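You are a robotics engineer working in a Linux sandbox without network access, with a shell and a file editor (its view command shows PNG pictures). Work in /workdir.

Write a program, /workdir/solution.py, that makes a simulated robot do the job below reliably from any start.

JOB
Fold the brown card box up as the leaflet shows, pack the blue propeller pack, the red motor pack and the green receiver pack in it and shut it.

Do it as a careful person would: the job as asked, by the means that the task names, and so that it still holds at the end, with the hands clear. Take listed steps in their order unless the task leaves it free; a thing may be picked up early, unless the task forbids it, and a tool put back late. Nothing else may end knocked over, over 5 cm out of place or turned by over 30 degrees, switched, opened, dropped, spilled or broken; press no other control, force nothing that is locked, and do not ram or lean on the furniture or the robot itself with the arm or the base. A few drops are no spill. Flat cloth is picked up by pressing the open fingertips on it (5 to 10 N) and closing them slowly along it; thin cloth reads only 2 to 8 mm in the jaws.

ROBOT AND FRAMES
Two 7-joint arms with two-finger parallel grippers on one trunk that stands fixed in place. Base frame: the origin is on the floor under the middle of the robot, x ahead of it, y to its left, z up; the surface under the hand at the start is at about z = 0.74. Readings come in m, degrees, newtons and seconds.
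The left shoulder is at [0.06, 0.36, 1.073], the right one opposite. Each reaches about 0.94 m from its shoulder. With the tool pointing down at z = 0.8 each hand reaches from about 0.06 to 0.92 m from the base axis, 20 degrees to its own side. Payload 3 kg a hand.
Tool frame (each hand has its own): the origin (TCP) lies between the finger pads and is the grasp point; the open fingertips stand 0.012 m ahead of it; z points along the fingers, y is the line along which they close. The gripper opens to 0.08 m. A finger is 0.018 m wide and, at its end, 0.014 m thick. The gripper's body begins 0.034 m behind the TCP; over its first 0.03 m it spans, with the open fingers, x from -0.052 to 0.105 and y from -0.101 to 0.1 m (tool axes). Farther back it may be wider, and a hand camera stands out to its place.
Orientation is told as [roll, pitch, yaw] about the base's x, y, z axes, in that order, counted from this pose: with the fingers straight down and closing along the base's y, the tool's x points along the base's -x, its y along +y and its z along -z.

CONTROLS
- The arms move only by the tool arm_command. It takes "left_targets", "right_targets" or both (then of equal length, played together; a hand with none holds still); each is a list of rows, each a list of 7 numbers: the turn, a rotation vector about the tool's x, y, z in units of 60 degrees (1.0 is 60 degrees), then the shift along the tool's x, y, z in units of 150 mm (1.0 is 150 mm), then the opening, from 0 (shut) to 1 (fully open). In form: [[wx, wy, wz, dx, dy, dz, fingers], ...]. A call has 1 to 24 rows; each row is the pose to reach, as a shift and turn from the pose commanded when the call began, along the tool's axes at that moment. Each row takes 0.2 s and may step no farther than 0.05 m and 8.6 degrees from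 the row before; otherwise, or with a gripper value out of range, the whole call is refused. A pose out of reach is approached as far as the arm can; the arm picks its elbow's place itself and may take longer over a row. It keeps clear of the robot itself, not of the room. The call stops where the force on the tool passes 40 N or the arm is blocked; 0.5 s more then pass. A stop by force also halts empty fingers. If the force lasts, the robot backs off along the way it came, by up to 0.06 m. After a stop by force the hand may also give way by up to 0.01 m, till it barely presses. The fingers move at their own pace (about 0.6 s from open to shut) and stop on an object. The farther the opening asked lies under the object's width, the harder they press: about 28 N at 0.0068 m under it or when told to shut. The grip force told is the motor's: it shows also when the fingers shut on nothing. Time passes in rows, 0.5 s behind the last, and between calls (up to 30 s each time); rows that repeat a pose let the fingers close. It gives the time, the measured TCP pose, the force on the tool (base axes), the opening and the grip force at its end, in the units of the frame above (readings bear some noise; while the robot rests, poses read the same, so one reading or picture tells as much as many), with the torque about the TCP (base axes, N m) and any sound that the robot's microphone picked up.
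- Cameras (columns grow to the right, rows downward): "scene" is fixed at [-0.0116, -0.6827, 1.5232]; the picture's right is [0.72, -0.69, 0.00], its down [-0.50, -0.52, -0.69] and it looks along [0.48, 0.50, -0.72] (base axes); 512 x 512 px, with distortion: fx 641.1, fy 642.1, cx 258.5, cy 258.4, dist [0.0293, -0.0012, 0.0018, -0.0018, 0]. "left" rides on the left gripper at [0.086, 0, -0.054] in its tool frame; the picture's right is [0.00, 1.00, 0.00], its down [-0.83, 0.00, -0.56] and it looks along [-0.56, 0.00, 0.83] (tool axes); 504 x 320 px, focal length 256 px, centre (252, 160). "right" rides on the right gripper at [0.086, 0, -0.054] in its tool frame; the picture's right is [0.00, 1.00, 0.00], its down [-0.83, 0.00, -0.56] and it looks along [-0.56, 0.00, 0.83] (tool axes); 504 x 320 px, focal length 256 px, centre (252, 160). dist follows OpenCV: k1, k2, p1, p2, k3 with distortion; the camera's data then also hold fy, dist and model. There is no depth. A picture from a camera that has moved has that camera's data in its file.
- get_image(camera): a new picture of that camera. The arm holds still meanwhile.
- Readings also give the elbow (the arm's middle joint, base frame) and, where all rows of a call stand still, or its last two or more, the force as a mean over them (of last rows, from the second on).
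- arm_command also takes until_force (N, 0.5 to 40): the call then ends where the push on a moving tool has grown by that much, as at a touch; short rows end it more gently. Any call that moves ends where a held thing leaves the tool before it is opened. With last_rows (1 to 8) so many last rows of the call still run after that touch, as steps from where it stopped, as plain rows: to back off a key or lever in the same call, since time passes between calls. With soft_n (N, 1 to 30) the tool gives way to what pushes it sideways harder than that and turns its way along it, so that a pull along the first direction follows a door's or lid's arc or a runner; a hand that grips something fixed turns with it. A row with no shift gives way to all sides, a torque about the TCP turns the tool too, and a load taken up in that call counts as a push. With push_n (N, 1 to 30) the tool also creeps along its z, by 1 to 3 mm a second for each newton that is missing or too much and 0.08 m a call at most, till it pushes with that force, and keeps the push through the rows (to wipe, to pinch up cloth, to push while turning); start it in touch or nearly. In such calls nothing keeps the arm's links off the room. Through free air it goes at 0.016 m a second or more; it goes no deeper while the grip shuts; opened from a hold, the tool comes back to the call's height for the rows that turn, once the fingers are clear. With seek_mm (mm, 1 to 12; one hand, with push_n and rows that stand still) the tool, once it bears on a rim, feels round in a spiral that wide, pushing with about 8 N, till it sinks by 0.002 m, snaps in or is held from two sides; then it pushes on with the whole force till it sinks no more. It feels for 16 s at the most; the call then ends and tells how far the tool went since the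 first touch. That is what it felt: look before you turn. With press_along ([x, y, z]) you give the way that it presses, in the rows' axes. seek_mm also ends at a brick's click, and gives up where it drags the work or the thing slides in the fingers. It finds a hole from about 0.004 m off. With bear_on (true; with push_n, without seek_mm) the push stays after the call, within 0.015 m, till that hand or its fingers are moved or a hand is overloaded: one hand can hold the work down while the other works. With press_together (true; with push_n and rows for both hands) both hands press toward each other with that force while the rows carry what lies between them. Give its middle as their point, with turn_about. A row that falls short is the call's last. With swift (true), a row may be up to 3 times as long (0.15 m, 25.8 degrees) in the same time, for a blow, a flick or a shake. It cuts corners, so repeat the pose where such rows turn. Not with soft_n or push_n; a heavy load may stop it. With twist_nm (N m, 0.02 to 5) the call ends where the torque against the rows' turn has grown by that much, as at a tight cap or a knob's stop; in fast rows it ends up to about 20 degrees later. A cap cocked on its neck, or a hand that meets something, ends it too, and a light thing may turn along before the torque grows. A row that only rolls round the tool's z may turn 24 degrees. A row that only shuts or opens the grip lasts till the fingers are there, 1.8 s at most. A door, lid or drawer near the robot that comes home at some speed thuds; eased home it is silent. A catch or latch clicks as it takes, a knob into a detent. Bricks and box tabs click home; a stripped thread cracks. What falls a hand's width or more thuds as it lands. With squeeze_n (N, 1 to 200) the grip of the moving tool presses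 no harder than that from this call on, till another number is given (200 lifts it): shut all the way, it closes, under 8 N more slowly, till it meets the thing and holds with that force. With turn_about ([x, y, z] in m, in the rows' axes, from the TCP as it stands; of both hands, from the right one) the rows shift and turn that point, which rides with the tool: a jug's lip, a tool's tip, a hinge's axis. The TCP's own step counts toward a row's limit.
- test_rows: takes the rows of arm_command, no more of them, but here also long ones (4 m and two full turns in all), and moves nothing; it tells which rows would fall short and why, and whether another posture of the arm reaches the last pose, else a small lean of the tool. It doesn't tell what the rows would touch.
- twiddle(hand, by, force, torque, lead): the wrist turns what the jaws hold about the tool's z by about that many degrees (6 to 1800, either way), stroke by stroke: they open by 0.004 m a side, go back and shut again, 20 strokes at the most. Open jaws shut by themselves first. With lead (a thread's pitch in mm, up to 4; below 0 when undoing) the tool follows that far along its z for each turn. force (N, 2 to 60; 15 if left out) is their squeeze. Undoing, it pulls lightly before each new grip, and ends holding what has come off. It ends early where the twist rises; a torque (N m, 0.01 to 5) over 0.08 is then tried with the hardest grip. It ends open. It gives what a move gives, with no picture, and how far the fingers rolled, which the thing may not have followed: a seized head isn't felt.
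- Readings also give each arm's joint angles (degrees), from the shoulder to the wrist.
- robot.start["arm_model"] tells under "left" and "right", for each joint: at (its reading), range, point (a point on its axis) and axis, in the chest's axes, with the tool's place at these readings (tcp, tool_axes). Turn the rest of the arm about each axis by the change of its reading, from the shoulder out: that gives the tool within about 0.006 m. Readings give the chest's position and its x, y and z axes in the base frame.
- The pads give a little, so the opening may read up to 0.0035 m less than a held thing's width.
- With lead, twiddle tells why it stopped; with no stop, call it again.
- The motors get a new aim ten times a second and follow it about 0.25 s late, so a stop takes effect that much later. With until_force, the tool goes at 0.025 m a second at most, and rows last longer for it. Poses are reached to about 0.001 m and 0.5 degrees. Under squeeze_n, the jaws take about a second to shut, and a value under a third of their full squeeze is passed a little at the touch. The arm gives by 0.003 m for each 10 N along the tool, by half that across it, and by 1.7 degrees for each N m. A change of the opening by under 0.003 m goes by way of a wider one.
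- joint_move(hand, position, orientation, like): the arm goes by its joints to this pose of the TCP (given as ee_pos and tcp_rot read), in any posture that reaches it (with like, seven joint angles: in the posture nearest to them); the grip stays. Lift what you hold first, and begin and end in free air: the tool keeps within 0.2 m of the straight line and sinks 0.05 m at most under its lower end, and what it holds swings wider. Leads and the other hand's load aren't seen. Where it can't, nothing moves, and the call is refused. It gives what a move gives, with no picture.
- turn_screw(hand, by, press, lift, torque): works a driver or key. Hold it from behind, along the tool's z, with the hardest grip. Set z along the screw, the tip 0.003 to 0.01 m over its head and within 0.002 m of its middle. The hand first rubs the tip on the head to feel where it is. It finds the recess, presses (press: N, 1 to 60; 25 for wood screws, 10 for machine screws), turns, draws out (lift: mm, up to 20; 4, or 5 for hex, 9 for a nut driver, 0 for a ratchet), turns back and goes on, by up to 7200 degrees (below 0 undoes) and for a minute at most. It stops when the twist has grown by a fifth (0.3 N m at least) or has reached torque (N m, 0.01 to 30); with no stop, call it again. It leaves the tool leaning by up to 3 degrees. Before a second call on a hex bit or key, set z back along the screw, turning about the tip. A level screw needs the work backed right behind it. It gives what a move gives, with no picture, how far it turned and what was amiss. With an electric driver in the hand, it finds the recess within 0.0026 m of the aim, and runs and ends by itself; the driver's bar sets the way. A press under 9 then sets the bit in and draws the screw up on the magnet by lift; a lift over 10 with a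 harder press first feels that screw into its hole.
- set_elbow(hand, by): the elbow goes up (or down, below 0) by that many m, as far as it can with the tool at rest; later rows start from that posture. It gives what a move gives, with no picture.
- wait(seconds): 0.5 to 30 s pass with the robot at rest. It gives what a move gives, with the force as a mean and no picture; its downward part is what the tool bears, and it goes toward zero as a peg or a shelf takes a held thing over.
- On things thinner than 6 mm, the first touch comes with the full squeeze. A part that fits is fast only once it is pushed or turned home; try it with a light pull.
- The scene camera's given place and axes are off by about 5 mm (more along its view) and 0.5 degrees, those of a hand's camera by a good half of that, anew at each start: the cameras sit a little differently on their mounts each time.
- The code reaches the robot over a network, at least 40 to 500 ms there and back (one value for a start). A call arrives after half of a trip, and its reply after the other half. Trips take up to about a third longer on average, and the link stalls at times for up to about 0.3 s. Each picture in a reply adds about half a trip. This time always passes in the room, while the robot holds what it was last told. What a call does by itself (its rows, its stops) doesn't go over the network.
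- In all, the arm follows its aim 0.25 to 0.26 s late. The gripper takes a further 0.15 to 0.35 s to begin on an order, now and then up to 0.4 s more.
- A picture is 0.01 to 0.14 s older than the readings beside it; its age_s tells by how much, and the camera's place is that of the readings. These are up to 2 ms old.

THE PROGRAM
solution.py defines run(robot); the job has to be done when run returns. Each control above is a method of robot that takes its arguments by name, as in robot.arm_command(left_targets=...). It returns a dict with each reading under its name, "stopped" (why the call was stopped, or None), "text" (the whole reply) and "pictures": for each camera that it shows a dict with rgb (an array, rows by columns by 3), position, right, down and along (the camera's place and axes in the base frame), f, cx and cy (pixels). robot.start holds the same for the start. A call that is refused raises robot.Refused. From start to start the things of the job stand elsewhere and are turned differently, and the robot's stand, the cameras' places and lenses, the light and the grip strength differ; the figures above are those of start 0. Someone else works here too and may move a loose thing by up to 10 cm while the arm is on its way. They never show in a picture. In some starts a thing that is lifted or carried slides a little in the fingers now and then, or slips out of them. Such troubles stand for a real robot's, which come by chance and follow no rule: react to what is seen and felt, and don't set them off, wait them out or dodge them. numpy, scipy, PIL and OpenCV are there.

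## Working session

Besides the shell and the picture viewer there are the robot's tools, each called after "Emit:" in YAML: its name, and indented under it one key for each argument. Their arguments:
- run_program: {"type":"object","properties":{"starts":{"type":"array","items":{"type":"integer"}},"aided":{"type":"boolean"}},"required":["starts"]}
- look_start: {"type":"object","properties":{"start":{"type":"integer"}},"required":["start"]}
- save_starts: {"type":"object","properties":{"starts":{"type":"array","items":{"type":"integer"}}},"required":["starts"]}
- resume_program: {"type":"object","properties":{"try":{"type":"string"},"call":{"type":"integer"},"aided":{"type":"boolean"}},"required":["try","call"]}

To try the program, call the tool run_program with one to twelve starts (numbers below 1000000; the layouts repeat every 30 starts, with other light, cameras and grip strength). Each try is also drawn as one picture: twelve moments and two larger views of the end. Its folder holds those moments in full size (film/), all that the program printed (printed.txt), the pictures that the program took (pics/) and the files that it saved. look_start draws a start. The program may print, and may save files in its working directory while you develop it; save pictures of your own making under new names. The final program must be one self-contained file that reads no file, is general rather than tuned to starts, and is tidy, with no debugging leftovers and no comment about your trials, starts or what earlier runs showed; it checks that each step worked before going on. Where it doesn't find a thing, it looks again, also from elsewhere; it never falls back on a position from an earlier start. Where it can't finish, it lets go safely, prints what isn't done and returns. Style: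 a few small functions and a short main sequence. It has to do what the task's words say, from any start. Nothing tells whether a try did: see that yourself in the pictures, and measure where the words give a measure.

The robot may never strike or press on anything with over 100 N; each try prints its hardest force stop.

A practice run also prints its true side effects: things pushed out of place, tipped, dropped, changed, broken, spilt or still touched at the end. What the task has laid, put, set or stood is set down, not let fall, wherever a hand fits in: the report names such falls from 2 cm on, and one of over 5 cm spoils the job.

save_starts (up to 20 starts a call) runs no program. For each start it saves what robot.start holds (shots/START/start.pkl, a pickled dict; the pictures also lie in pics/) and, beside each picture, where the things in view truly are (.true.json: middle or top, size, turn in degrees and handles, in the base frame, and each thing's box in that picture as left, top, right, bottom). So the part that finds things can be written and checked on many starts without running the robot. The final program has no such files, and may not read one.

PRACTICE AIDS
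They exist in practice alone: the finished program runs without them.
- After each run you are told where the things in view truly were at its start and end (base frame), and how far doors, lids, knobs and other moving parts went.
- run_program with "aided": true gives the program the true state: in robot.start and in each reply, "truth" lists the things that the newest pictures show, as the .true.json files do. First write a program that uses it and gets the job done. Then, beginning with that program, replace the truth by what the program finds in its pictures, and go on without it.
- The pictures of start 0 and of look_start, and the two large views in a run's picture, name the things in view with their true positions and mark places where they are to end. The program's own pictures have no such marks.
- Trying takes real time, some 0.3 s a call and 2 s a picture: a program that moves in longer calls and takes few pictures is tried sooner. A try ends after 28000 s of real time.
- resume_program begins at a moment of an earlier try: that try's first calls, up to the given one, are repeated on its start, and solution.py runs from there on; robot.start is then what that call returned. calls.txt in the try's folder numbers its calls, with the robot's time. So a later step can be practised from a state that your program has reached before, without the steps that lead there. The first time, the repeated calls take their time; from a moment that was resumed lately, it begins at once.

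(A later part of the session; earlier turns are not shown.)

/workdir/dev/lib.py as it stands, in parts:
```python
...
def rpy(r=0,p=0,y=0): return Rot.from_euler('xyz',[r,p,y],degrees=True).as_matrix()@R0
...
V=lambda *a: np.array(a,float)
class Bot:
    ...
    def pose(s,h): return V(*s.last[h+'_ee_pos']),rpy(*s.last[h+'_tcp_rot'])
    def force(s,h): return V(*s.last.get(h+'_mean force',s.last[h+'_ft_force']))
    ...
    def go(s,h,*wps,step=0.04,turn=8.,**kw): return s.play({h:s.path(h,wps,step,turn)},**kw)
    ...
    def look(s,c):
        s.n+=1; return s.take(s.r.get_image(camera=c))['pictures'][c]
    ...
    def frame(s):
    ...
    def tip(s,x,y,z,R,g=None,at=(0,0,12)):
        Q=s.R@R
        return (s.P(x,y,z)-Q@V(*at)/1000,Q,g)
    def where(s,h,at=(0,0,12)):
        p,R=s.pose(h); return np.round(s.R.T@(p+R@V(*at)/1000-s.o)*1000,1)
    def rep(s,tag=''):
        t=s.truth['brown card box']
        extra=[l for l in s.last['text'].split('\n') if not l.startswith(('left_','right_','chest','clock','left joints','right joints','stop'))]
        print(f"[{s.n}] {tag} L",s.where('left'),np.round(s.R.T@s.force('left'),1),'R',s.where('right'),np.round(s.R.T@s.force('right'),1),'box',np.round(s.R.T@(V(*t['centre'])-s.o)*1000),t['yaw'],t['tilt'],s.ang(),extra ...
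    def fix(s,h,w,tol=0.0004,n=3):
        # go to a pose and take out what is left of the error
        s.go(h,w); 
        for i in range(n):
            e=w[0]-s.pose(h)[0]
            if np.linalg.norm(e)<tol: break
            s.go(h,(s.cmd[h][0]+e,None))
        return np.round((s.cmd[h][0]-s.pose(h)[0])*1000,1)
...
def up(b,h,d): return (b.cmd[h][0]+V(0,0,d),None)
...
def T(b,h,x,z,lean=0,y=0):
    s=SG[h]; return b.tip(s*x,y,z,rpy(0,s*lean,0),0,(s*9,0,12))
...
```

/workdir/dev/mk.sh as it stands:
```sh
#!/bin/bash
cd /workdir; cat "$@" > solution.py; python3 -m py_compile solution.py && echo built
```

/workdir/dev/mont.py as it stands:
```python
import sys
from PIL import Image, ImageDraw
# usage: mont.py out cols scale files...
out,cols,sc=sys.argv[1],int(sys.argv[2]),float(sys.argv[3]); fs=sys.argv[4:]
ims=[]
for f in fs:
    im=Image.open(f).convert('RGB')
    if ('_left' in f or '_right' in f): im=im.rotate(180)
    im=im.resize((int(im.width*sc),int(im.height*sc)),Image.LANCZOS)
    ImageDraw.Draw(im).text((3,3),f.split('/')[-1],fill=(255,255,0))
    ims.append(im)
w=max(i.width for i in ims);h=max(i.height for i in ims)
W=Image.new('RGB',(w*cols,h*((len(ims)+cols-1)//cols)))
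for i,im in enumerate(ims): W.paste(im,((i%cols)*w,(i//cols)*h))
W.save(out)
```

Emit:
resume_program:
  try: "runs/025_start0"
  call: 54
  aided: true

```text
start 0: the program ran to its end; ended at 170 s after 44 calls; force stops 1, the hardest at 40 N; side effects: spares box lid is still touched; picture: runs/026_start0/film.png
truly, at the start (base frame, m): brown card box middle [0.48, -0.162, 0.741], turned -178.0 degrees; blue propeller pack middle [0.34, 0.184, 0.749], turned -122.0 degrees; brown card box inside top [0.48, -0.164, 0.743], turned -178.0 degrees; red motor pack middle [0.422, 0.145, 0.75], turned 77.0 degrees; green receiver pack middle [0.606, 0.153, 0.748], turned 20.0 degrees; box leaflet middle [0.699, -0.17, 0.873], turned -90.0 degrees; brown card box left side middle [0.577, -0.159, 0.741], turned to -0.0 degrees (shut 90.0, open 0.0); brown card box left back ear middle [0.581, -0.27, 0.741], turned to 0.0 degrees (shut 90.0, open 0.0); brown card box back wall middle [0.484, -0.274, 0.741], turned to -0.0 degrees (shut 90.0, open 0.0); brown card box left front ear middle [0.573, -0.046, 0.741], turned to -0.0 degrees (shut 90.0, open 0.0); brown card box inner wall middle [0.473, 0.007, 0.741], turned to 0.0 degrees (shut 90.0, open 0.0); brown card box front wall middle [0.476, -0.05, 0.741], turned to -0.0 degrees (shut 90.0, open 0.0); brown card box right side middle [0.383, -0.166, 0.741], turned to -0.0 degrees (shut 90.0, open 0.0); brown card box wall top middle [0.475, -0.021, 0.741], turned to -0.0 degrees (shut 90.0, open 0.0); brown card box right back ear middle [0.387, -0.277, 0.741], turned to 0.0 degrees (shut 90.0, open 0.0); brown card box left lid wing middle [0.575, -0.382, 0.741], turned to 0.0 degrees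 (shut 90.0, open 0.0)
truly, at the end (base frame, m): brown card box middle [0.46, -0.166, 0.742], turned -178.0 degrees; blue propeller pack middle [0.34, 0.184, 0.749], turned -122.0 degrees; red motor pack middle [0.422, 0.145, 0.75], turned 77.0 degrees; green receiver pack middle [0.606, 0.153, 0.748], turned 20.0 degrees; brown card box lid middle [0.466, -0.385, 0.741], turned to 0.1 degrees (shut 90.0, open 0.0); brown card box back wall middle [0.463, -0.278, 0.741], turned to -0.1 degrees (shut 90.0, open 0.0); brown card box left lid wing middle [0.553, -0.386, 0.742], turned to 0.2 degrees (shut 90.0, open 0.0); brown card box right lid wing middle [0.379, -0.391, 0.742], turned to 0.3 degrees (shut 90.0, open 0.0); brown card box right back ear middle [0.408, -0.259, 0.774], turned to 72.6 degrees (shut 90.0, open 0.0); brown card box inner wall middle [0.455, 0.004, 0.742], turned to 0.3 degrees (shut 90.0, open 0.0); brown card box lid flap middle [0.469, -0.487, 0.741], turned to 0.0 degrees (shut 90.0, open 0.0); brown card box wall top middle [0.456, -0.025, 0.742], turned to -0.0 degrees (shut 90.0, open 0.0); brown card box front wall middle [0.457, -0.054, 0.742], turned to 0.1 degrees (shut 90.0, open 0.0); brown card box right front ear middle [0.404, -0.075, 0.775], turned to 70.5 degrees (shut 90.0, open 0.0); brown card box left front ear middle [0.517, -0.071, 0.777], turned to 70.3 degrees (shut 90.0, open 0.0); brown card box right side middle [0.38, -0.168, 0.766], turned to 71.1 degrees (shut 90.0, open 0.0)
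truly, parts that move: brown card box left side turns from 90 (shut) to 0 (open) degrees: -0 at the start, -0 to 136 on the way, 61.8 at the end; brown card box left back ear turns from 90 (shut) to 0 (open) degrees: 0 at the start, -1.5 to 135.4 on the way, 70.1 at the end; brown card box back wall turns from 90 (shut) to 0 (open) degrees: -0 at the start, -1.6 to 0.1 on the way, -0.1 at the end; brown card box left front ear turns from 90 (shut) to 0 (open) degrees: -0 at the start, -1.4 to 135.8 on the way, 70.3 at the end; brown card box inner wall turns from 90 (shut) to 0 (open) degrees: 0 at the start, 0 to 0.6 on the way, 0.3 at the end; brown card box front wall turns from 90 (shut) to 0 (open) degrees: -0 at the start, -0.4 to 0.3 on the way, 0.1 at the end; brown card box right side turns from 90 (shut) to 0 (open) degrees: -0 at the start, -0 to 138.7 on the way, 71.1 at the end; brown card box wall top turns from 90 (shut) to 0 (open) degrees: -0 at the start, -0.4 to -0 on the way, -0 at the end
2] R [ -83.1 -126.9   33.2] [-0.7 -1.4  2. ] box [-0. -1.  2.] -180.0 0 rs=86 rbe=7 ls=70 lbe=70 lfe=-1 
[17]    40 L [ -0.6 171.8   3.1] [-2.7  4.2 22.5] R [ -56.4 -127.2   32.3] [-1.5 -0.5 -0.2] box [ 2. -2.  2.] -179.0 0 rs=95 rbe=35 bw=-2 lbe=70 lfe=-1 l=1 
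[18]    90 L [ -0.1 171.6   3.1] [-1.9  3.1 22.8] R [-27.8 -97.7  33.4] [-0.8 -1.1 -0. ] box [ 5. -2.  2.] -178.0 0 rs=91 rbe=94 bw=-1 ls=70 lbe=70 lfe=-1 
[19]    140 L [ -0.1 171.6   3.1] [-1.5  3.  22.3] R [-30.5 -61.3  33.9] [0.1 0.  0.7] box [ 5. -2.  2.] -178.0 0 rs=77 rbe=140 ls=70 lbe=70 lfe=-1 
[20]    off L [ -0.1 171.5   3.1] [-0.3  2.7 22. ] R [ -30.3 -102.8   85.2] [-0.6 -0.1 -0.4] box [ 5. -2.  2.] -178.0 0 rs=71 rbe=73 ls=70 lbe=70 lfe=-1 
[27] hold L [ -2.2 174.7  73.7] [-0.1 -0.1 -0.1] R [   0.  -179.4    2.9] [-4.  -0.2 18.3] box [-0. -0.  2.] -178.0 0 rbe=73 lbe=70 lfe=-1 
[30] ear 1 1 0 L [ 82.8 128.   24.1] [0.4 0.6 0.2] R [   0.1 -179.4    2.9] [-4.2 -0.4 21.4] box [-0. -0.  2.] -178.0 0 rbe=73 ls=86 lbe=70 lfe=8 
[31]    40 L [ 56.1 128.8  23.9] [1.1 0.6 0.6] R [   0.1 -179.4    2.9] [-4.2 -0.7 21.6] box [-0. -0.  2.] -178.0 0 rbe=73 ls=92 lbe=70 lfe=44 
[32]    90 L [26.6 98.5 23.8] [1.3 2.1 1.6] R [   0.2 -179.4    2.9] [-4.1 -0.4 21.1] box [-0. -0.  1.] -178.0 0 rbe=73 ls=92 lbe=70 lfe=98 
[33]    140 L [29.7 60.1 23.7] [-0.2  0.2  0.5] R [   0.2 -179.4    2.9] [-4.  -0.4 21.5] box [-0. -0.  2.] -178.0 0 rbe=73 ls=75 lbe=70 lfe=136 
[34]    off L [ 28.2 103.1  75.1] [-0.1 -1.1 -0.2] R [   0.2 -179.4    2.9] [-3.8 -0.7 20.4] box [-0. -0.  2.] -178.0 0 rbe=73 ls=62 lbe=70 lfe=71 
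[37] ear -1 1 0 L [-80.5 126.7  23.6] [-0.8 -0.   0.1] R [   0.3 -179.4    2.9] [-4.3 -0.5 21.7] box [-0. -0.  2.] -178.0 0 rs=89 rbe=73 rfe=8 lbe=70 
[38]    40 L [-55.2 127.4  23.9] [-0.8  0.2  1.1] R [   0.4 -179.4    2.9] [-4.  -0.2 21.4] box [-0. -0.  2.] -178.0 0 rs=92 rbe=73 rfe=46 lbe=70 lfe=70 
[39]    90 L [-25.8  98.7  23.7] [-1.   2.9  3.3] R [   0.5 -180.1    3.1] [-3.4 -1.7 21.4] box [ 1. -0.  1.] -178.0 0 rs=92 rbe=73 rfe=97 lbe=70 lfe=70 
[40]    140 L [-29.2  61.5  23.1] [0.1 0.3 0.7] R [   0.5 -180.1    3.1] [-3.5 -1.4 21.1] box [ 1. -0.  2.] -178.0 0 rs=78 rbe=73 rfe=136 lbe=70 lfe=70 
[41]    off L [-29.6 102.8  74.9] [ 0.4  0.9 -1.2] R [   0.5 -180.1    3.1] [-3.2 -1.5 20.7] box [ 1. -0.  2.] -178.0 0 rs=71 rbe=73 rfe=71 lbe=70 lfe=70 
[44] end L [ -0.9 229.4 111.3] [-0.9  0.1 -0.5] R [   0.6 -180.1    3.1] [-3.5 -1.7 20.9] box [ 1. -0.  2.] -178.0 0 rbe=73 rfe=70 lbe=70 lfe=70
```

```bash
cd /workdir; ls runs/026_start0/pics runs/026_start0/film | tr '\n' ' '; f=$(ls runs/026_start0/pics/*_scene.png | tail -1); g=$(ls runs/026_start0/pics/*_left.png | tail -1); python3 dev/mont.py /tmp/m.png 2 1.3 $f $g; tail -2 runs/026_start0/calls.txt
```

```text
runs/026_start0/film: 00_0s.png 01_20s.png 02_30s.png 03_48s.png 04_66s.png 05_84s.png 06_94s.png 07_102s.png 08_121s.png 09_139s.png 10_154s.png 11_170s.png  runs/026_start0/pics: 070_scene.json 070_scene.png 071_scene.json 071_scene.png 072_scene.json 072_scene.png 097_scene.json 097_scene.png 122_scene.json 122_scene.png 123_left.json 123_left.png 97 169.4 s get_image
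98 169.8 s get_image
```

View /tmp/m.png

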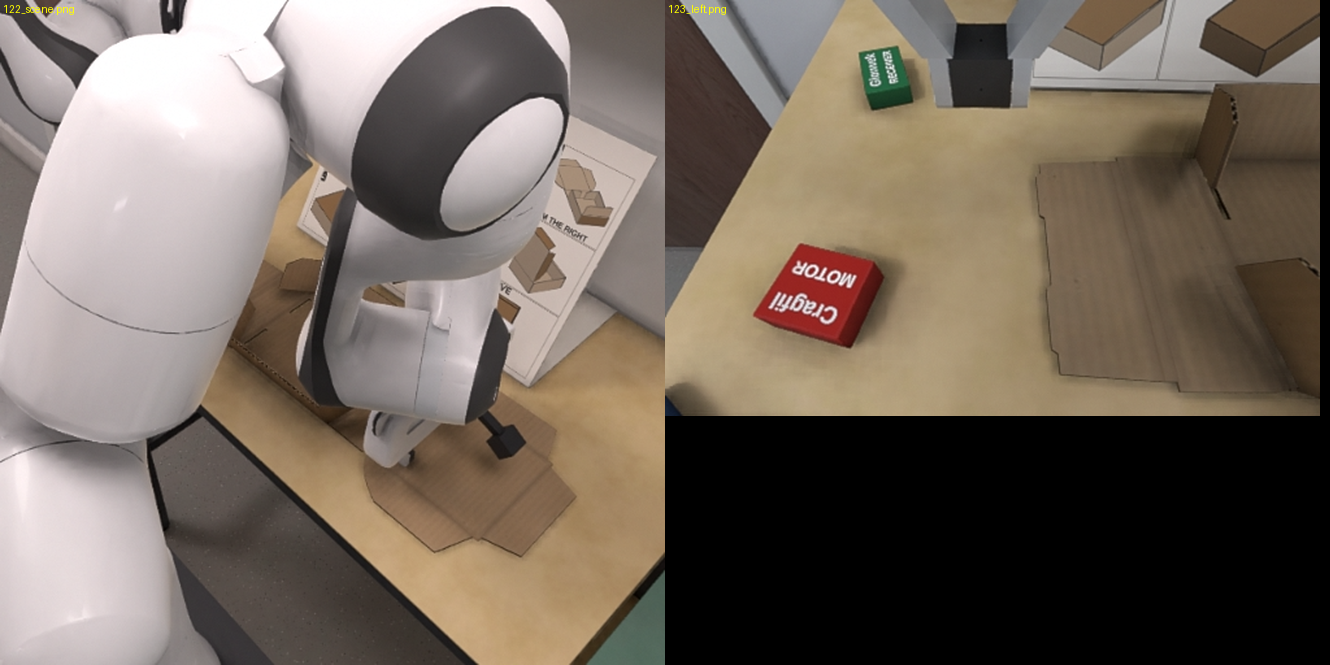

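```bash
cd /workdir; cat >> dev/lib.py <<'E'
def sync(b,h): b.cmd[h]=b.pose(h)
def lift(b,h,d=0.06):
    b.go(h,up(b,h,d),*H); sync(b,h)
def hold_ears(b):
    R='right'; Q=rpy(0,0,90); y=-97
    b.go(R,b.tip(0,y,95,Q,1)); b.fix(R,b.tip(0,y,68,Q,1),0.001)
    for z,g in((62,1),(59,.9),(56,.78),(53.5,.66),(51.5,.55)):
        b.go(R,b.tip(0,y,z,Q,g),*H); b.rep(f'ears {z}')
    b.go(R,*[(None,)]*5,push_n=25,bear_on=True); b.rep('bear')
def edge(b,h,y,z,n,sy=1):
    Q=rpy(); F=lambda y,z:b.tip(0,y,z,Q,0,(0,-14*sy,12))
    b.go(h,F(y,z+25)); b.go(h,F(y,z+5),step=0.008); b.go(h,F(y,z+1),*H,step=0.0015)
    for k in range(20):
        f=sy*(b.R.T@b.force(h))[1]
        if f>n: break
        st=np.clip((n+1-f)/4000,0.0006,0.0016)
        b.go(h,(b.cmd[h][0]+b.R@V(0,-sy*st,0)+V(0,0,0.6*(0.752+z/1000-b.pose(h)[0][2])),None),*H)
    b.rep(f'edge {k}')
def swing(b,h,r,A,sy=1):
    p,Q=b.cmd[h]; a0=np.radians(A[0][0])
    for B in A:
        b.go(h,*[(p+b.R@V(0,sy*r*(np.cos(a)-np.cos(a0)),r*(np.sin(a)-np.sin(a0)))/1000,Q) for a in np.radians(B)],*H); b.rep(f'swing {B[-1]}')
E
cat > dev/e21.py <<'E'
def run(robot):
    b=Bot(robot); L,R='left','right'
    lift(b,R,0.1); b.look('left'); b.look('right'); b.look('scene'); b.frame(); b.rep('start')
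    hold_ears(b)
    b.look('right'); b.look('left'); b.rep('held')
    edge(b,L,199,1.2,8)
    swing(b,L,107.5,[np.arange(0,5,1.),np.arange(5,11,1.),np.arange(12,21,2.)])
    b.look('left')
    b.go(L,b.tip(0,215,25,rpy()),*H,step=0.005); b.rep('released')
E
dev/mk.sh dev/lib.py dev/e21.py
```

```text
built
```

Emit:
resume_program:
  try: "runs/026_start0"
  call: 98
  aided: true

```text
start 0: the program ran to its end; ended at 207 s after 29 calls; force stops 0; side effects: spares box right back ear is still touched; spares box left back ear is still touched; picture: runs/027_start0/film.png
truly, at the start (base frame, m): brown card box middle [0.48, -0.162, 0.741], turned -178.0 degrees; blue propeller pack middle [0.34, 0.184, 0.749], turned -122.0 degrees; brown card box inside top [0.48, -0.164, 0.743], turned -178.0 degrees; red motor pack middle [0.422, 0.145, 0.75], turned 77.0 degrees; green receiver pack middle [0.606, 0.153, 0.748], turned 20.0 degrees; box leaflet middle [0.699, -0.17, 0.873], turned -90.0 degrees; brown card box left side middle [0.577, -0.159, 0.741], turned to -0.0 degrees (shut 90.0, open 0.0); brown card box left back ear middle [0.581, -0.27, 0.741], turned to 0.0 degrees (shut 90.0, open 0.0); brown card box back wall middle [0.484, -0.274, 0.741], turned to -0.0 degrees (shut 90.0, open 0.0); brown card box left front ear middle [0.573, -0.046, 0.741], turned to -0.0 degrees (shut 90.0, open 0.0); brown card box inner wall middle [0.473, 0.007, 0.741], turned to 0.0 degrees (shut 90.0, open 0.0); brown card box front wall middle [0.476, -0.05, 0.741], turned to -0.0 degrees (shut 90.0, open 0.0); brown card box right side middle [0.383, -0.166, 0.741], turned to -0.0 degrees (shut 90.0, open 0.0); brown card box wall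 top middle [0.475, -0.021, 0.741], turned to -0.0 degrees (shut 90.0, open 0.0); brown card box right back ear middle [0.387, -0.277, 0.741], turned to 0.0 degrees (shut 90.0, open 0.0); brown card box left lid wing middle [0.575, -0.382, 0.741], turned to 0.0 degrees (shut 90.0, open 0.0)
truly, at the end (base frame, m): brown card box middle [0.459, -0.162, 0.742], turned -178.0 degrees; brown card box inside top [0.459, -0.164, 0.743], turned -178.0 degrees; red motor pack middle [0.422, 0.145, 0.75], turned 77.0 degrees; green receiver pack middle [0.606, 0.153, 0.748], turned 20.0 degrees; brown card box inner wall middle [0.453, 0.008, 0.742], turned to 0.3 degrees (shut 90.0, open 0.0); brown card box left back ear middle [0.512, -0.258, 0.769], turned to 60.1 degrees (shut 90.0, open 0.0); brown card box right back ear middle [0.415, -0.259, 0.768], turned to 64.7 degrees (shut 90.0, open 0.0); brown card box back wall middle [0.463, -0.274, 0.742], turned to 0.8 degrees (shut 90.0, open 0.0); brown card box wall top middle [0.454, -0.021, 0.742], turned to 0.0 degrees (shut 90.0, open 0.0); brown card box front wall middle [0.455, -0.05, 0.742], turned to -0.5 degrees (shut 90.0, open 0.0); brown card box left front ear middle [0.503, -0.068, 0.771], turned to 70.3 degrees (shut 90.0, open 0.0); brown card box right front ear middle [0.411, -0.071, 0.769], turned to 70.5 degrees (shut 90.0, open 0.0); brown card box left side middle [0.533, -0.16, 0.767], turned to 84.1 degrees (shut 90.0, open 0.0); brown card box right side middle [0.386, -0.165, 0.768], turned to 87.1 degrees (shut 90.0, open 0.0); brown card box lid middle [0.466, -0.381, 0.742], turned to -0.6 degrees (shut 90.0, open 0.0); brown card box left lid wing middle [0.553, -0.382, 0.742], turned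 to 0.2 degrees (shut 90.0, open 0.0)
truly, parts that move: brown card box left side turns from 90 (shut) to 0 (open) degrees: -0 at the start, -0 to 92.2 on the way, 84.1 at the end; brown card box left back ear turns from 90 (shut) to 0 (open) degrees: 0 at the start, -1.3 to 135.7 on the way, 60.1 at the end; brown card box back wall turns from 90 (shut) to 0 (open) degrees: -0 at the start, -1.5 to 0.8 on the way, 0.8 at the end; brown card box left front ear turns from 90 (shut) to 0 (open) degrees: -0 at the start, -1.3 to 136.6 on the way, 70.3 at the end; brown card box inner wall turns from 90 (shut) to 0 (open) degrees: 0 at the start, 0 to 9.6 on the way, 0.3 at the end; brown card box front wall turns from 90 (shut) to 0 (open) degrees: -0 at the start, -0.5 to 10.8 on the way, -0.5 at the end; brown card box right side turns from 90 (shut) to 0 (open) degrees: -0 at the start, -0 to 95.2 on the way, 87.1 at the end; brown card box wall top turns from 90 (shut) to 0 (open) degrees: -0 at the start, -0.4 to 10.5 on the way, 0 at the end
[4] start L [ -1.1 228.5 111. ] [-0.   0.3 -0.5] R [   0.8 -180.7   96.4] [-0.3 -0.2  0.7] box [ 0. -0.  2.] -179.0 0 rbe=72 lbe=70 rfe=71 lfe=70 
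[8] ears 62 L [ -1.1 228.4 111. ] [ 0.3 -0.1 -0.2] R [  0.4 -96.6  62. ] [ 0.2 -0.1  0.2] box [ 0. -0.  1.] -179.0 0 rbe=72 lbe=70 rs=71 ls=63 
[9] ears 59 L [ -1.1 228.4 111. ] [-0.1  0.1  0.2] R [  0.4 -97.   59.9] [-1.2 -1.   3.2] box [0. 1. 1.] -179.0 0 rbe=72 lbe=69 rs=71 ls=66 
[10] ears 56 L [ -1.2 228.5 111. ] [0.1 0.1 0.2] R [  1.  -96.7  58. ] [-0.9 -1.5  6.1] box [0. 1. 1.] -179.0 0 rbe=73 lbe=69 rs=75 ls=70 
[11] ears 53.5 L [ -1.1 228.5 111. ] [-0.1 -0.4 -0.1] R [  0.3 -96.6  55.4] [-0.4 -1.1  5.6] box [0. 1. 1.] -179.0 0 rbe=73 lbe=69 rs=78 ls=76 
[12] ears 51.5 L [ -1.1 228.4 111. ] [-0.   0.3 -0.1] R [  0.3 -96.6  53.1] [-0.3 -1.3  6.4] box [0. 1. 1.] -179.0 0 rbe=72 lbe=69 rs=81 ls=79 
[13] bear L [ -1.3 228.5 111.2] [-0.  -0.3  0.1] R [  1.5 -97.5  49.1] [-2.4 -4.6 20.2] box [0. 1. 2.] -178.0 0 rbe=71 lbe=68 rs=84 ls=80 
[15] held L [ -1.3 228.5 111.2] [-0.  -0.3  0.1] R [  1.5 -97.5  49.1] [-2.4 -4.6 20.2] box [0. 1. 2.] -178.0 0 rbe=71 lbe=68 rs=84 ls=80 
[24] edge 6 L [  1.6 209.    1.1] [-1.9 10.   1.5] R [  2.  -98.4  47.5] [-0.3 -9.  23.7] box [0. 3. 1.] -178.0 0 rbe=67 lbe=62 rfe=70 lfe=70 rs=86 ls=83 
[25] swing 4.0 L [  2.2 208.3   7.9] [-1.3  8.5  0.2] R [  2.  -98.5  47.5] [-0.4 -8.7 23.9] box [0. 3. 1.] -178.0 0 rbe=66 lbe=62 iw=2 wt=2 fw=2 rfe=70 lfe=70 rs=86 ls=83 
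[26] swing 10.0 L [  2.2 206.5  20.8] [-0.9  7.7  1. ] R [  1.9 -98.6  47.3] [-0.7 -8.2 23.7] box [0. 3. 1.] -178.0 0 rbe=66 lbe=62 iw=6 wt=6 fw=4 rfe=70 lfe=70 rs=86 ls=83 
[27] swing 20.0 L [  2.4 201.2  38.5] [-0.6  4.1  0.5] R [  1.9 -98.8  47.2] [-0.4 -8.3 23.3] box [0. 3. 1.] -178.0 0 rbe=66 lbe=61 iw=10 wt=10 fw=11 rfe=70 lfe=70 rs=87 ls=84 
[29] released L [  2.2 215.6  24.3] [ 0.1  0.1 -0.1] R [  2.  -99.   46.8] [-0.1 -8.  23.7] box [0. 4. 2.] -178.0 0 rbe=65 lbe=60 rfe=70 lfe=70 rs=87 ls=84
```

```bash
cd /workdir; python3 - <<'E'
s=open('dev/lib.py').read()
s=s.replace("for z,g in((62,1),(59,.9),(56,.78),(53.5,.66),(51.5,.55)):\n        b.go(R,b.tip(0,y,z,Q,g),*H); b.rep(f'ears {z}')","for z,g in((61,.95),(58,.8),(54.5,.64),(50.5,.49),(47.5,.38),(45,.28)):\n        b.go(R,b.tip(0,y,z,Q,g),*H); b.rep(f'ears {z}')")
s+='''
def curl(f,t,i,L=49.6):
    a=np.radians(np.cumsum([f,t,i])); l=V(51,6.9,L); return V(86.5+l@np.cos(a),1.5+l@np.sin(a))
def follow(b,h,S):
    p,Q=b.cmd[h]; c0=curl(*S[0][0])
    for B in S:
        b.go(h,*[(p+b.R@V(0,*(curl(*a)-c0))/1000,Q) for a in B],*H,step=0.008); b.rep(f'curl {B[-1]}')
'''
open('dev/lib.py','w').write(s)
E
cat > dev/e21.py <<'E'
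def run(robot):
    b=Bot(robot); L,R='left','right'
    lift(b,R,0.1); b.look('left'); b.look('right'); b.look('scene'); b.frame(); b.rep('start')
    hold_ears(b)
    b.look('right'); b.look('left'); b.rep('held')
    edge(b,L,199,0.9,7)
    follow(b,L,[[(a,a,a) for a in np.arange(0,10.1,1)],[(12,11,11),(14,12,12)],[(16,12,12),(18,13,13)],[(20,13,13),(22,14,14)],[(24,14,14),(26,15,15)]])
    b.look('left')
    p=b.where(L)
    b.go(L,b.tip(0,205,35,rpy()),b.tip(0,218,20,rpy()),*H,step=0.008); b.rep('released')
E
dev/mk.sh dev/lib.py dev/e21.py
```

```text
built
```

Emit:
resume_program:
  try: "runs/026_start0"
  call: 98
  aided: true

```text
start 0: the program ran to its end; ended at 212 s after 32 calls; force stops 0; side effects: spares box right back ear is still touched; spares box left back ear is still touched; picture: runs/028_start0/film.png
truly, at the start (base frame, m): brown card box middle [0.48, -0.162, 0.741], turned -178.0 degrees; blue propeller pack middle [0.34, 0.184, 0.749], turned -122.0 degrees; brown card box inside top [0.48, -0.164, 0.743], turned -178.0 degrees; red motor pack middle [0.422, 0.145, 0.75], turned 77.0 degrees; green receiver pack middle [0.606, 0.153, 0.748], turned 20.0 degrees; box leaflet middle [0.699, -0.17, 0.873], turned -90.0 degrees; brown card box left side middle [0.577, -0.159, 0.741], turned to -0.0 degrees (shut 90.0, open 0.0); brown card box left back ear middle [0.581, -0.27, 0.741], turned to 0.0 degrees (shut 90.0, open 0.0); brown card box back wall middle [0.484, -0.274, 0.741], turned to -0.0 degrees (shut 90.0, open 0.0); brown card box left front ear middle [0.573, -0.046, 0.741], turned to -0.0 degrees (shut 90.0, open 0.0); brown card box inner wall middle [0.473, 0.007, 0.741], turned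 to 0.0 degrees (shut 90.0, open 0.0); brown card box front wall middle [0.476, -0.05, 0.741], turned to -0.0 degrees (shut 90.0, open 0.0); brown card box right side middle [0.383, -0.166, 0.741], turned to -0.0 degrees (shut 90.0, open 0.0); brown card box wall top middle [0.475, -0.021, 0.741], turned to -0.0 degrees (shut 90.0, open 0.0); brown card box right back ear middle [0.387, -0.277, 0.741], turned to 0.0 degrees (shut 90.0, open 0.0); brown card box left lid wing middle [0.575, -0.382, 0.741], turned to 0.0 degrees (shut 90.0, open 0.0)
truly, at the end (base frame, m): brown card box middle [0.46, -0.164, 0.742], turned -178.0 degrees; brown card box inside top [0.46, -0.166, 0.744], turned -178.0 degrees; red motor pack middle [0.422, 0.145, 0.75], turned 77.0 degrees; green receiver pack middle [0.606, 0.153, 0.748], turned 20.0 degrees; brown card box right back ear middle [0.419, -0.258, 0.766], turned to 70.8 degrees (shut 90.0, open 0.0); brown card box left back ear middle [0.507, -0.257, 0.766], turned to 67.6 degrees (shut 90.0, open 0.0); brown card box inner wall middle [0.455, 0.005, 0.749], turned to -1.4 degrees (shut 90.0, open 0.0); brown card box back wall middle [0.463, -0.276, 0.741], turned to 0.8 degrees (shut 90.0, open 0.0); brown card box wall top middle [0.455, -0.023, 0.745], turned to 8.1 degrees (shut 90.0, open 0.0); brown card box front wall middle [0.456, -0.052, 0.744], turned to 0.3 degrees (shut 90.0, open 0.0); brown card box left side middle [0.53, -0.162, 0.768], turned to 91.9 degrees (shut 90.0, open 0.0); brown card box right side middle [0.389, -0.167, 0.768], turned to 91.9 degrees (shut 90.0, open 0.0); brown card box left front ear middle [0.5, -0.07, 0.768], turned to 70.3 degrees (shut 90.0, open 0.0); brown card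 box right front ear middle [0.414, -0.073, 0.768], turned to 70.5 degrees (shut 90.0, open 0.0); brown card box lid middle [0.466, -0.383, 0.741], turned to -0.1 degrees (shut 90.0, open 0.0); brown card box left lid wing middle [0.553, -0.384, 0.742], turned to 0.2 degrees (shut 90.0, open 0.0)
truly, parts that move: brown card box left side turns from 90 (shut) to 0 (open) degrees: -0 at the start, -0 to 92.1 on the way, 91.9 at the end; brown card box left back ear turns from 90 (shut) to 0 (open) degrees: 0 at the start, 0 to 69.6 on the way, 67.6 at the end; brown card box back wall turns from 90 (shut) to 0 (open) degrees: -0 at the start, -0.1 to 1.9 on the way, 0.8 at the end; brown card box left front ear turns from 90 (shut) to 0 (open) degrees: -0 at the start, -0 to 70.4 on the way, 70.3 at the end; brown card box inner wall turns from 90 (shut) to 0 (open) degrees: 0 at the start, -1.4 to 14.1 on the way, -1.4 at the end; brown card box front wall turns from 90 (shut) to 0 (open) degrees: -0 at the start, -0.1 to 1.9 on the way, 0.3 at the end; brown card box right side turns from 90 (shut) to 0 (open) degrees: -0 at the start, -0 to 92.1 on the way, 91.9 at the end; brown card box wall top turns from 90 (shut) to 0 (open) degrees: -0 at the start, -0 to 26 on the way, 8.1 at the end
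R [   0.8 -181.6   97.3] [-0.5  0.1  0.4] box [ 0. -0.  2.] -179.0 0 rbe=72 rfe=71 lfe=70 lbe=70 
[8] ears 61 L [ -0.8 228.5 111.3] [ 0.1  0.2 -0.2] R [  0.1 -96.1  60.6] [-0.4 -0.4  1.8] box [0. 1. 1.] -179.0 0 rbe=72 rs=71 lbe=69 ls=64 
[9] ears 58 L [ -0.9 228.5 111.3] [-0.  -0.  -0.1] R [  0.4 -95.6  58.7] [-1.1 -1.2  5. ] box [0. 1. 1.] -179.0 0 rbe=72 rs=72 lbe=69 ls=68 
[10] ears 54.5 L [ -0.9 228.5 111.4] [-0.  -0.1  0.2] R [  0.8 -95.8  55.6] [-0.4 -2.3  7.8] box [0. 1. 1.] -179.0 0 rbe=72 rs=75 lbe=69 ls=74 
[11] ears 50.5 L [ -0.9 228.4 111.3] [0.2 0.1 0. ] R [  0.1 -96.   51.7] [ 0.4 -1.9  7. ] box [0. 1. 1.] -179.0 0 rbe=72 rs=81 lbe=69 ls=80 
[12] ears 47.5 L [ -0.9 228.5 111.3] [-0.1  0.1  0.3] R [  0.4 -95.7  48.4] [ 0.4 -1.6  7.4] box [0. 1. 1.] -179.0 0 rbe=72 rs=85 lbe=69 ls=84 
[13] ears 45 L [ -0.9 228.5 111.3] [-0.  -0.1 -0.1] R [  0.1 -95.2  45.3] [ 0.2 -1.4  6.5] box [0. 1. 1.] -179.0 0 rbe=72 rs=89 lbe=69 ls=88 
[14] bear L [ -1.1 228.5 111.5] [-0.1  0.2  0. ] R [ -0.  -95.9  40.4] [-3.9 -4.  19.6] box [0. 1. 1.] -179.0 0 rbe=71 rs=92 lbe=68 ls=92 
[16] held L [ -1.1 228.5 111.5] [-0.1  0.2  0. ] R [ -0.  -95.9  40.4] [-3.9 -4.  19.6] box [0. 1. 1.] -179.0 0 rbe=71 rs=92 lbe=68 ls=92 
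[25] edge 6 L [  2.  207.7   0.7] [-2.2  7.4  1.8] R [  1.1 -95.4  40. ] [-3.  -4.4 24.8] box [1. 2. 1.] -178.0 0 rbe=71 rfe=70 lfe=70 rs=92 lbe=68 ls=92 
[26] curl (np.float64(10.0), np.float64(10.0), np.float64(10.0)) L [  1.9 199.2  36.1] [0.2 5.8 0.7] R [  1.3 -96.1  40.3] [-2.5 -5.9 24.9] box [1. 2. 3.] -178.0 1 bw=1 rbe=71 iw=14 wt=18 fw=1 rfe=70 lfe=70 rs=92 lbe=68 ls=92 
[27] curl (14, 12, 12) L [  1.8 193.8  47.1] [0.1 3.8 0.6] R [  1.4 -96.5  40.4] [-2.1 -6.  24.8] box [1. 2. 4.] -178.0 2 bw=2 rbe=71 iw=14 wt=26 fw=2 rfe=71 lfe=70 rs=92 lbe=68 ls=92 
[28] curl (18, 13, 13) L [  2.1 188.   55.6] [-0.1 -0.2  0.1] R [  1.4 -95.9  40.3] [-2.  -4.  24.3] box [1. 2. 3.] -178.0 1 bw=1 rbe=71 iw=-1 wt=8 rfe=70 lfe=70 rs=92 lbe=68 ls=92 
[29] curl (22, 14, 14) L [  1.7 182.9  63. ] [-0.3  0.2 -0. ] R [  1.4 -95.6  40.3] [-2.3 -3.5 24.2] box [1. 2. 3.] -178.0 1 rbe=71 iw=-1 wt=8 rfe=70 lfe=70 rs=92 lbe=68 ls=92 
[30] curl (26, 15, 15) L [  1.6 176.3  69.3] [-0.3 -0.1  0.3] R [  1.4 -95.6  40.3] [-2.  -3.5 24.2] box [1. 2. 3.] -178.0 1 rbe=71 iw=-1 wt=8 rfe=70 lfe=70 rs=92 lbe=68 ls=92 
[32] released L [  1.2 218.1  19.4] [ 0.   0.  -0.3] R [  1.5 -95.6  40.3] [-2.2 -3.6 23.9] box [1. 2. 2.] -178.0 1 rbe=71 iw=-1 wt=8 rfe=70 lfe=70 rs=92 lbe=68 ls=92
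```

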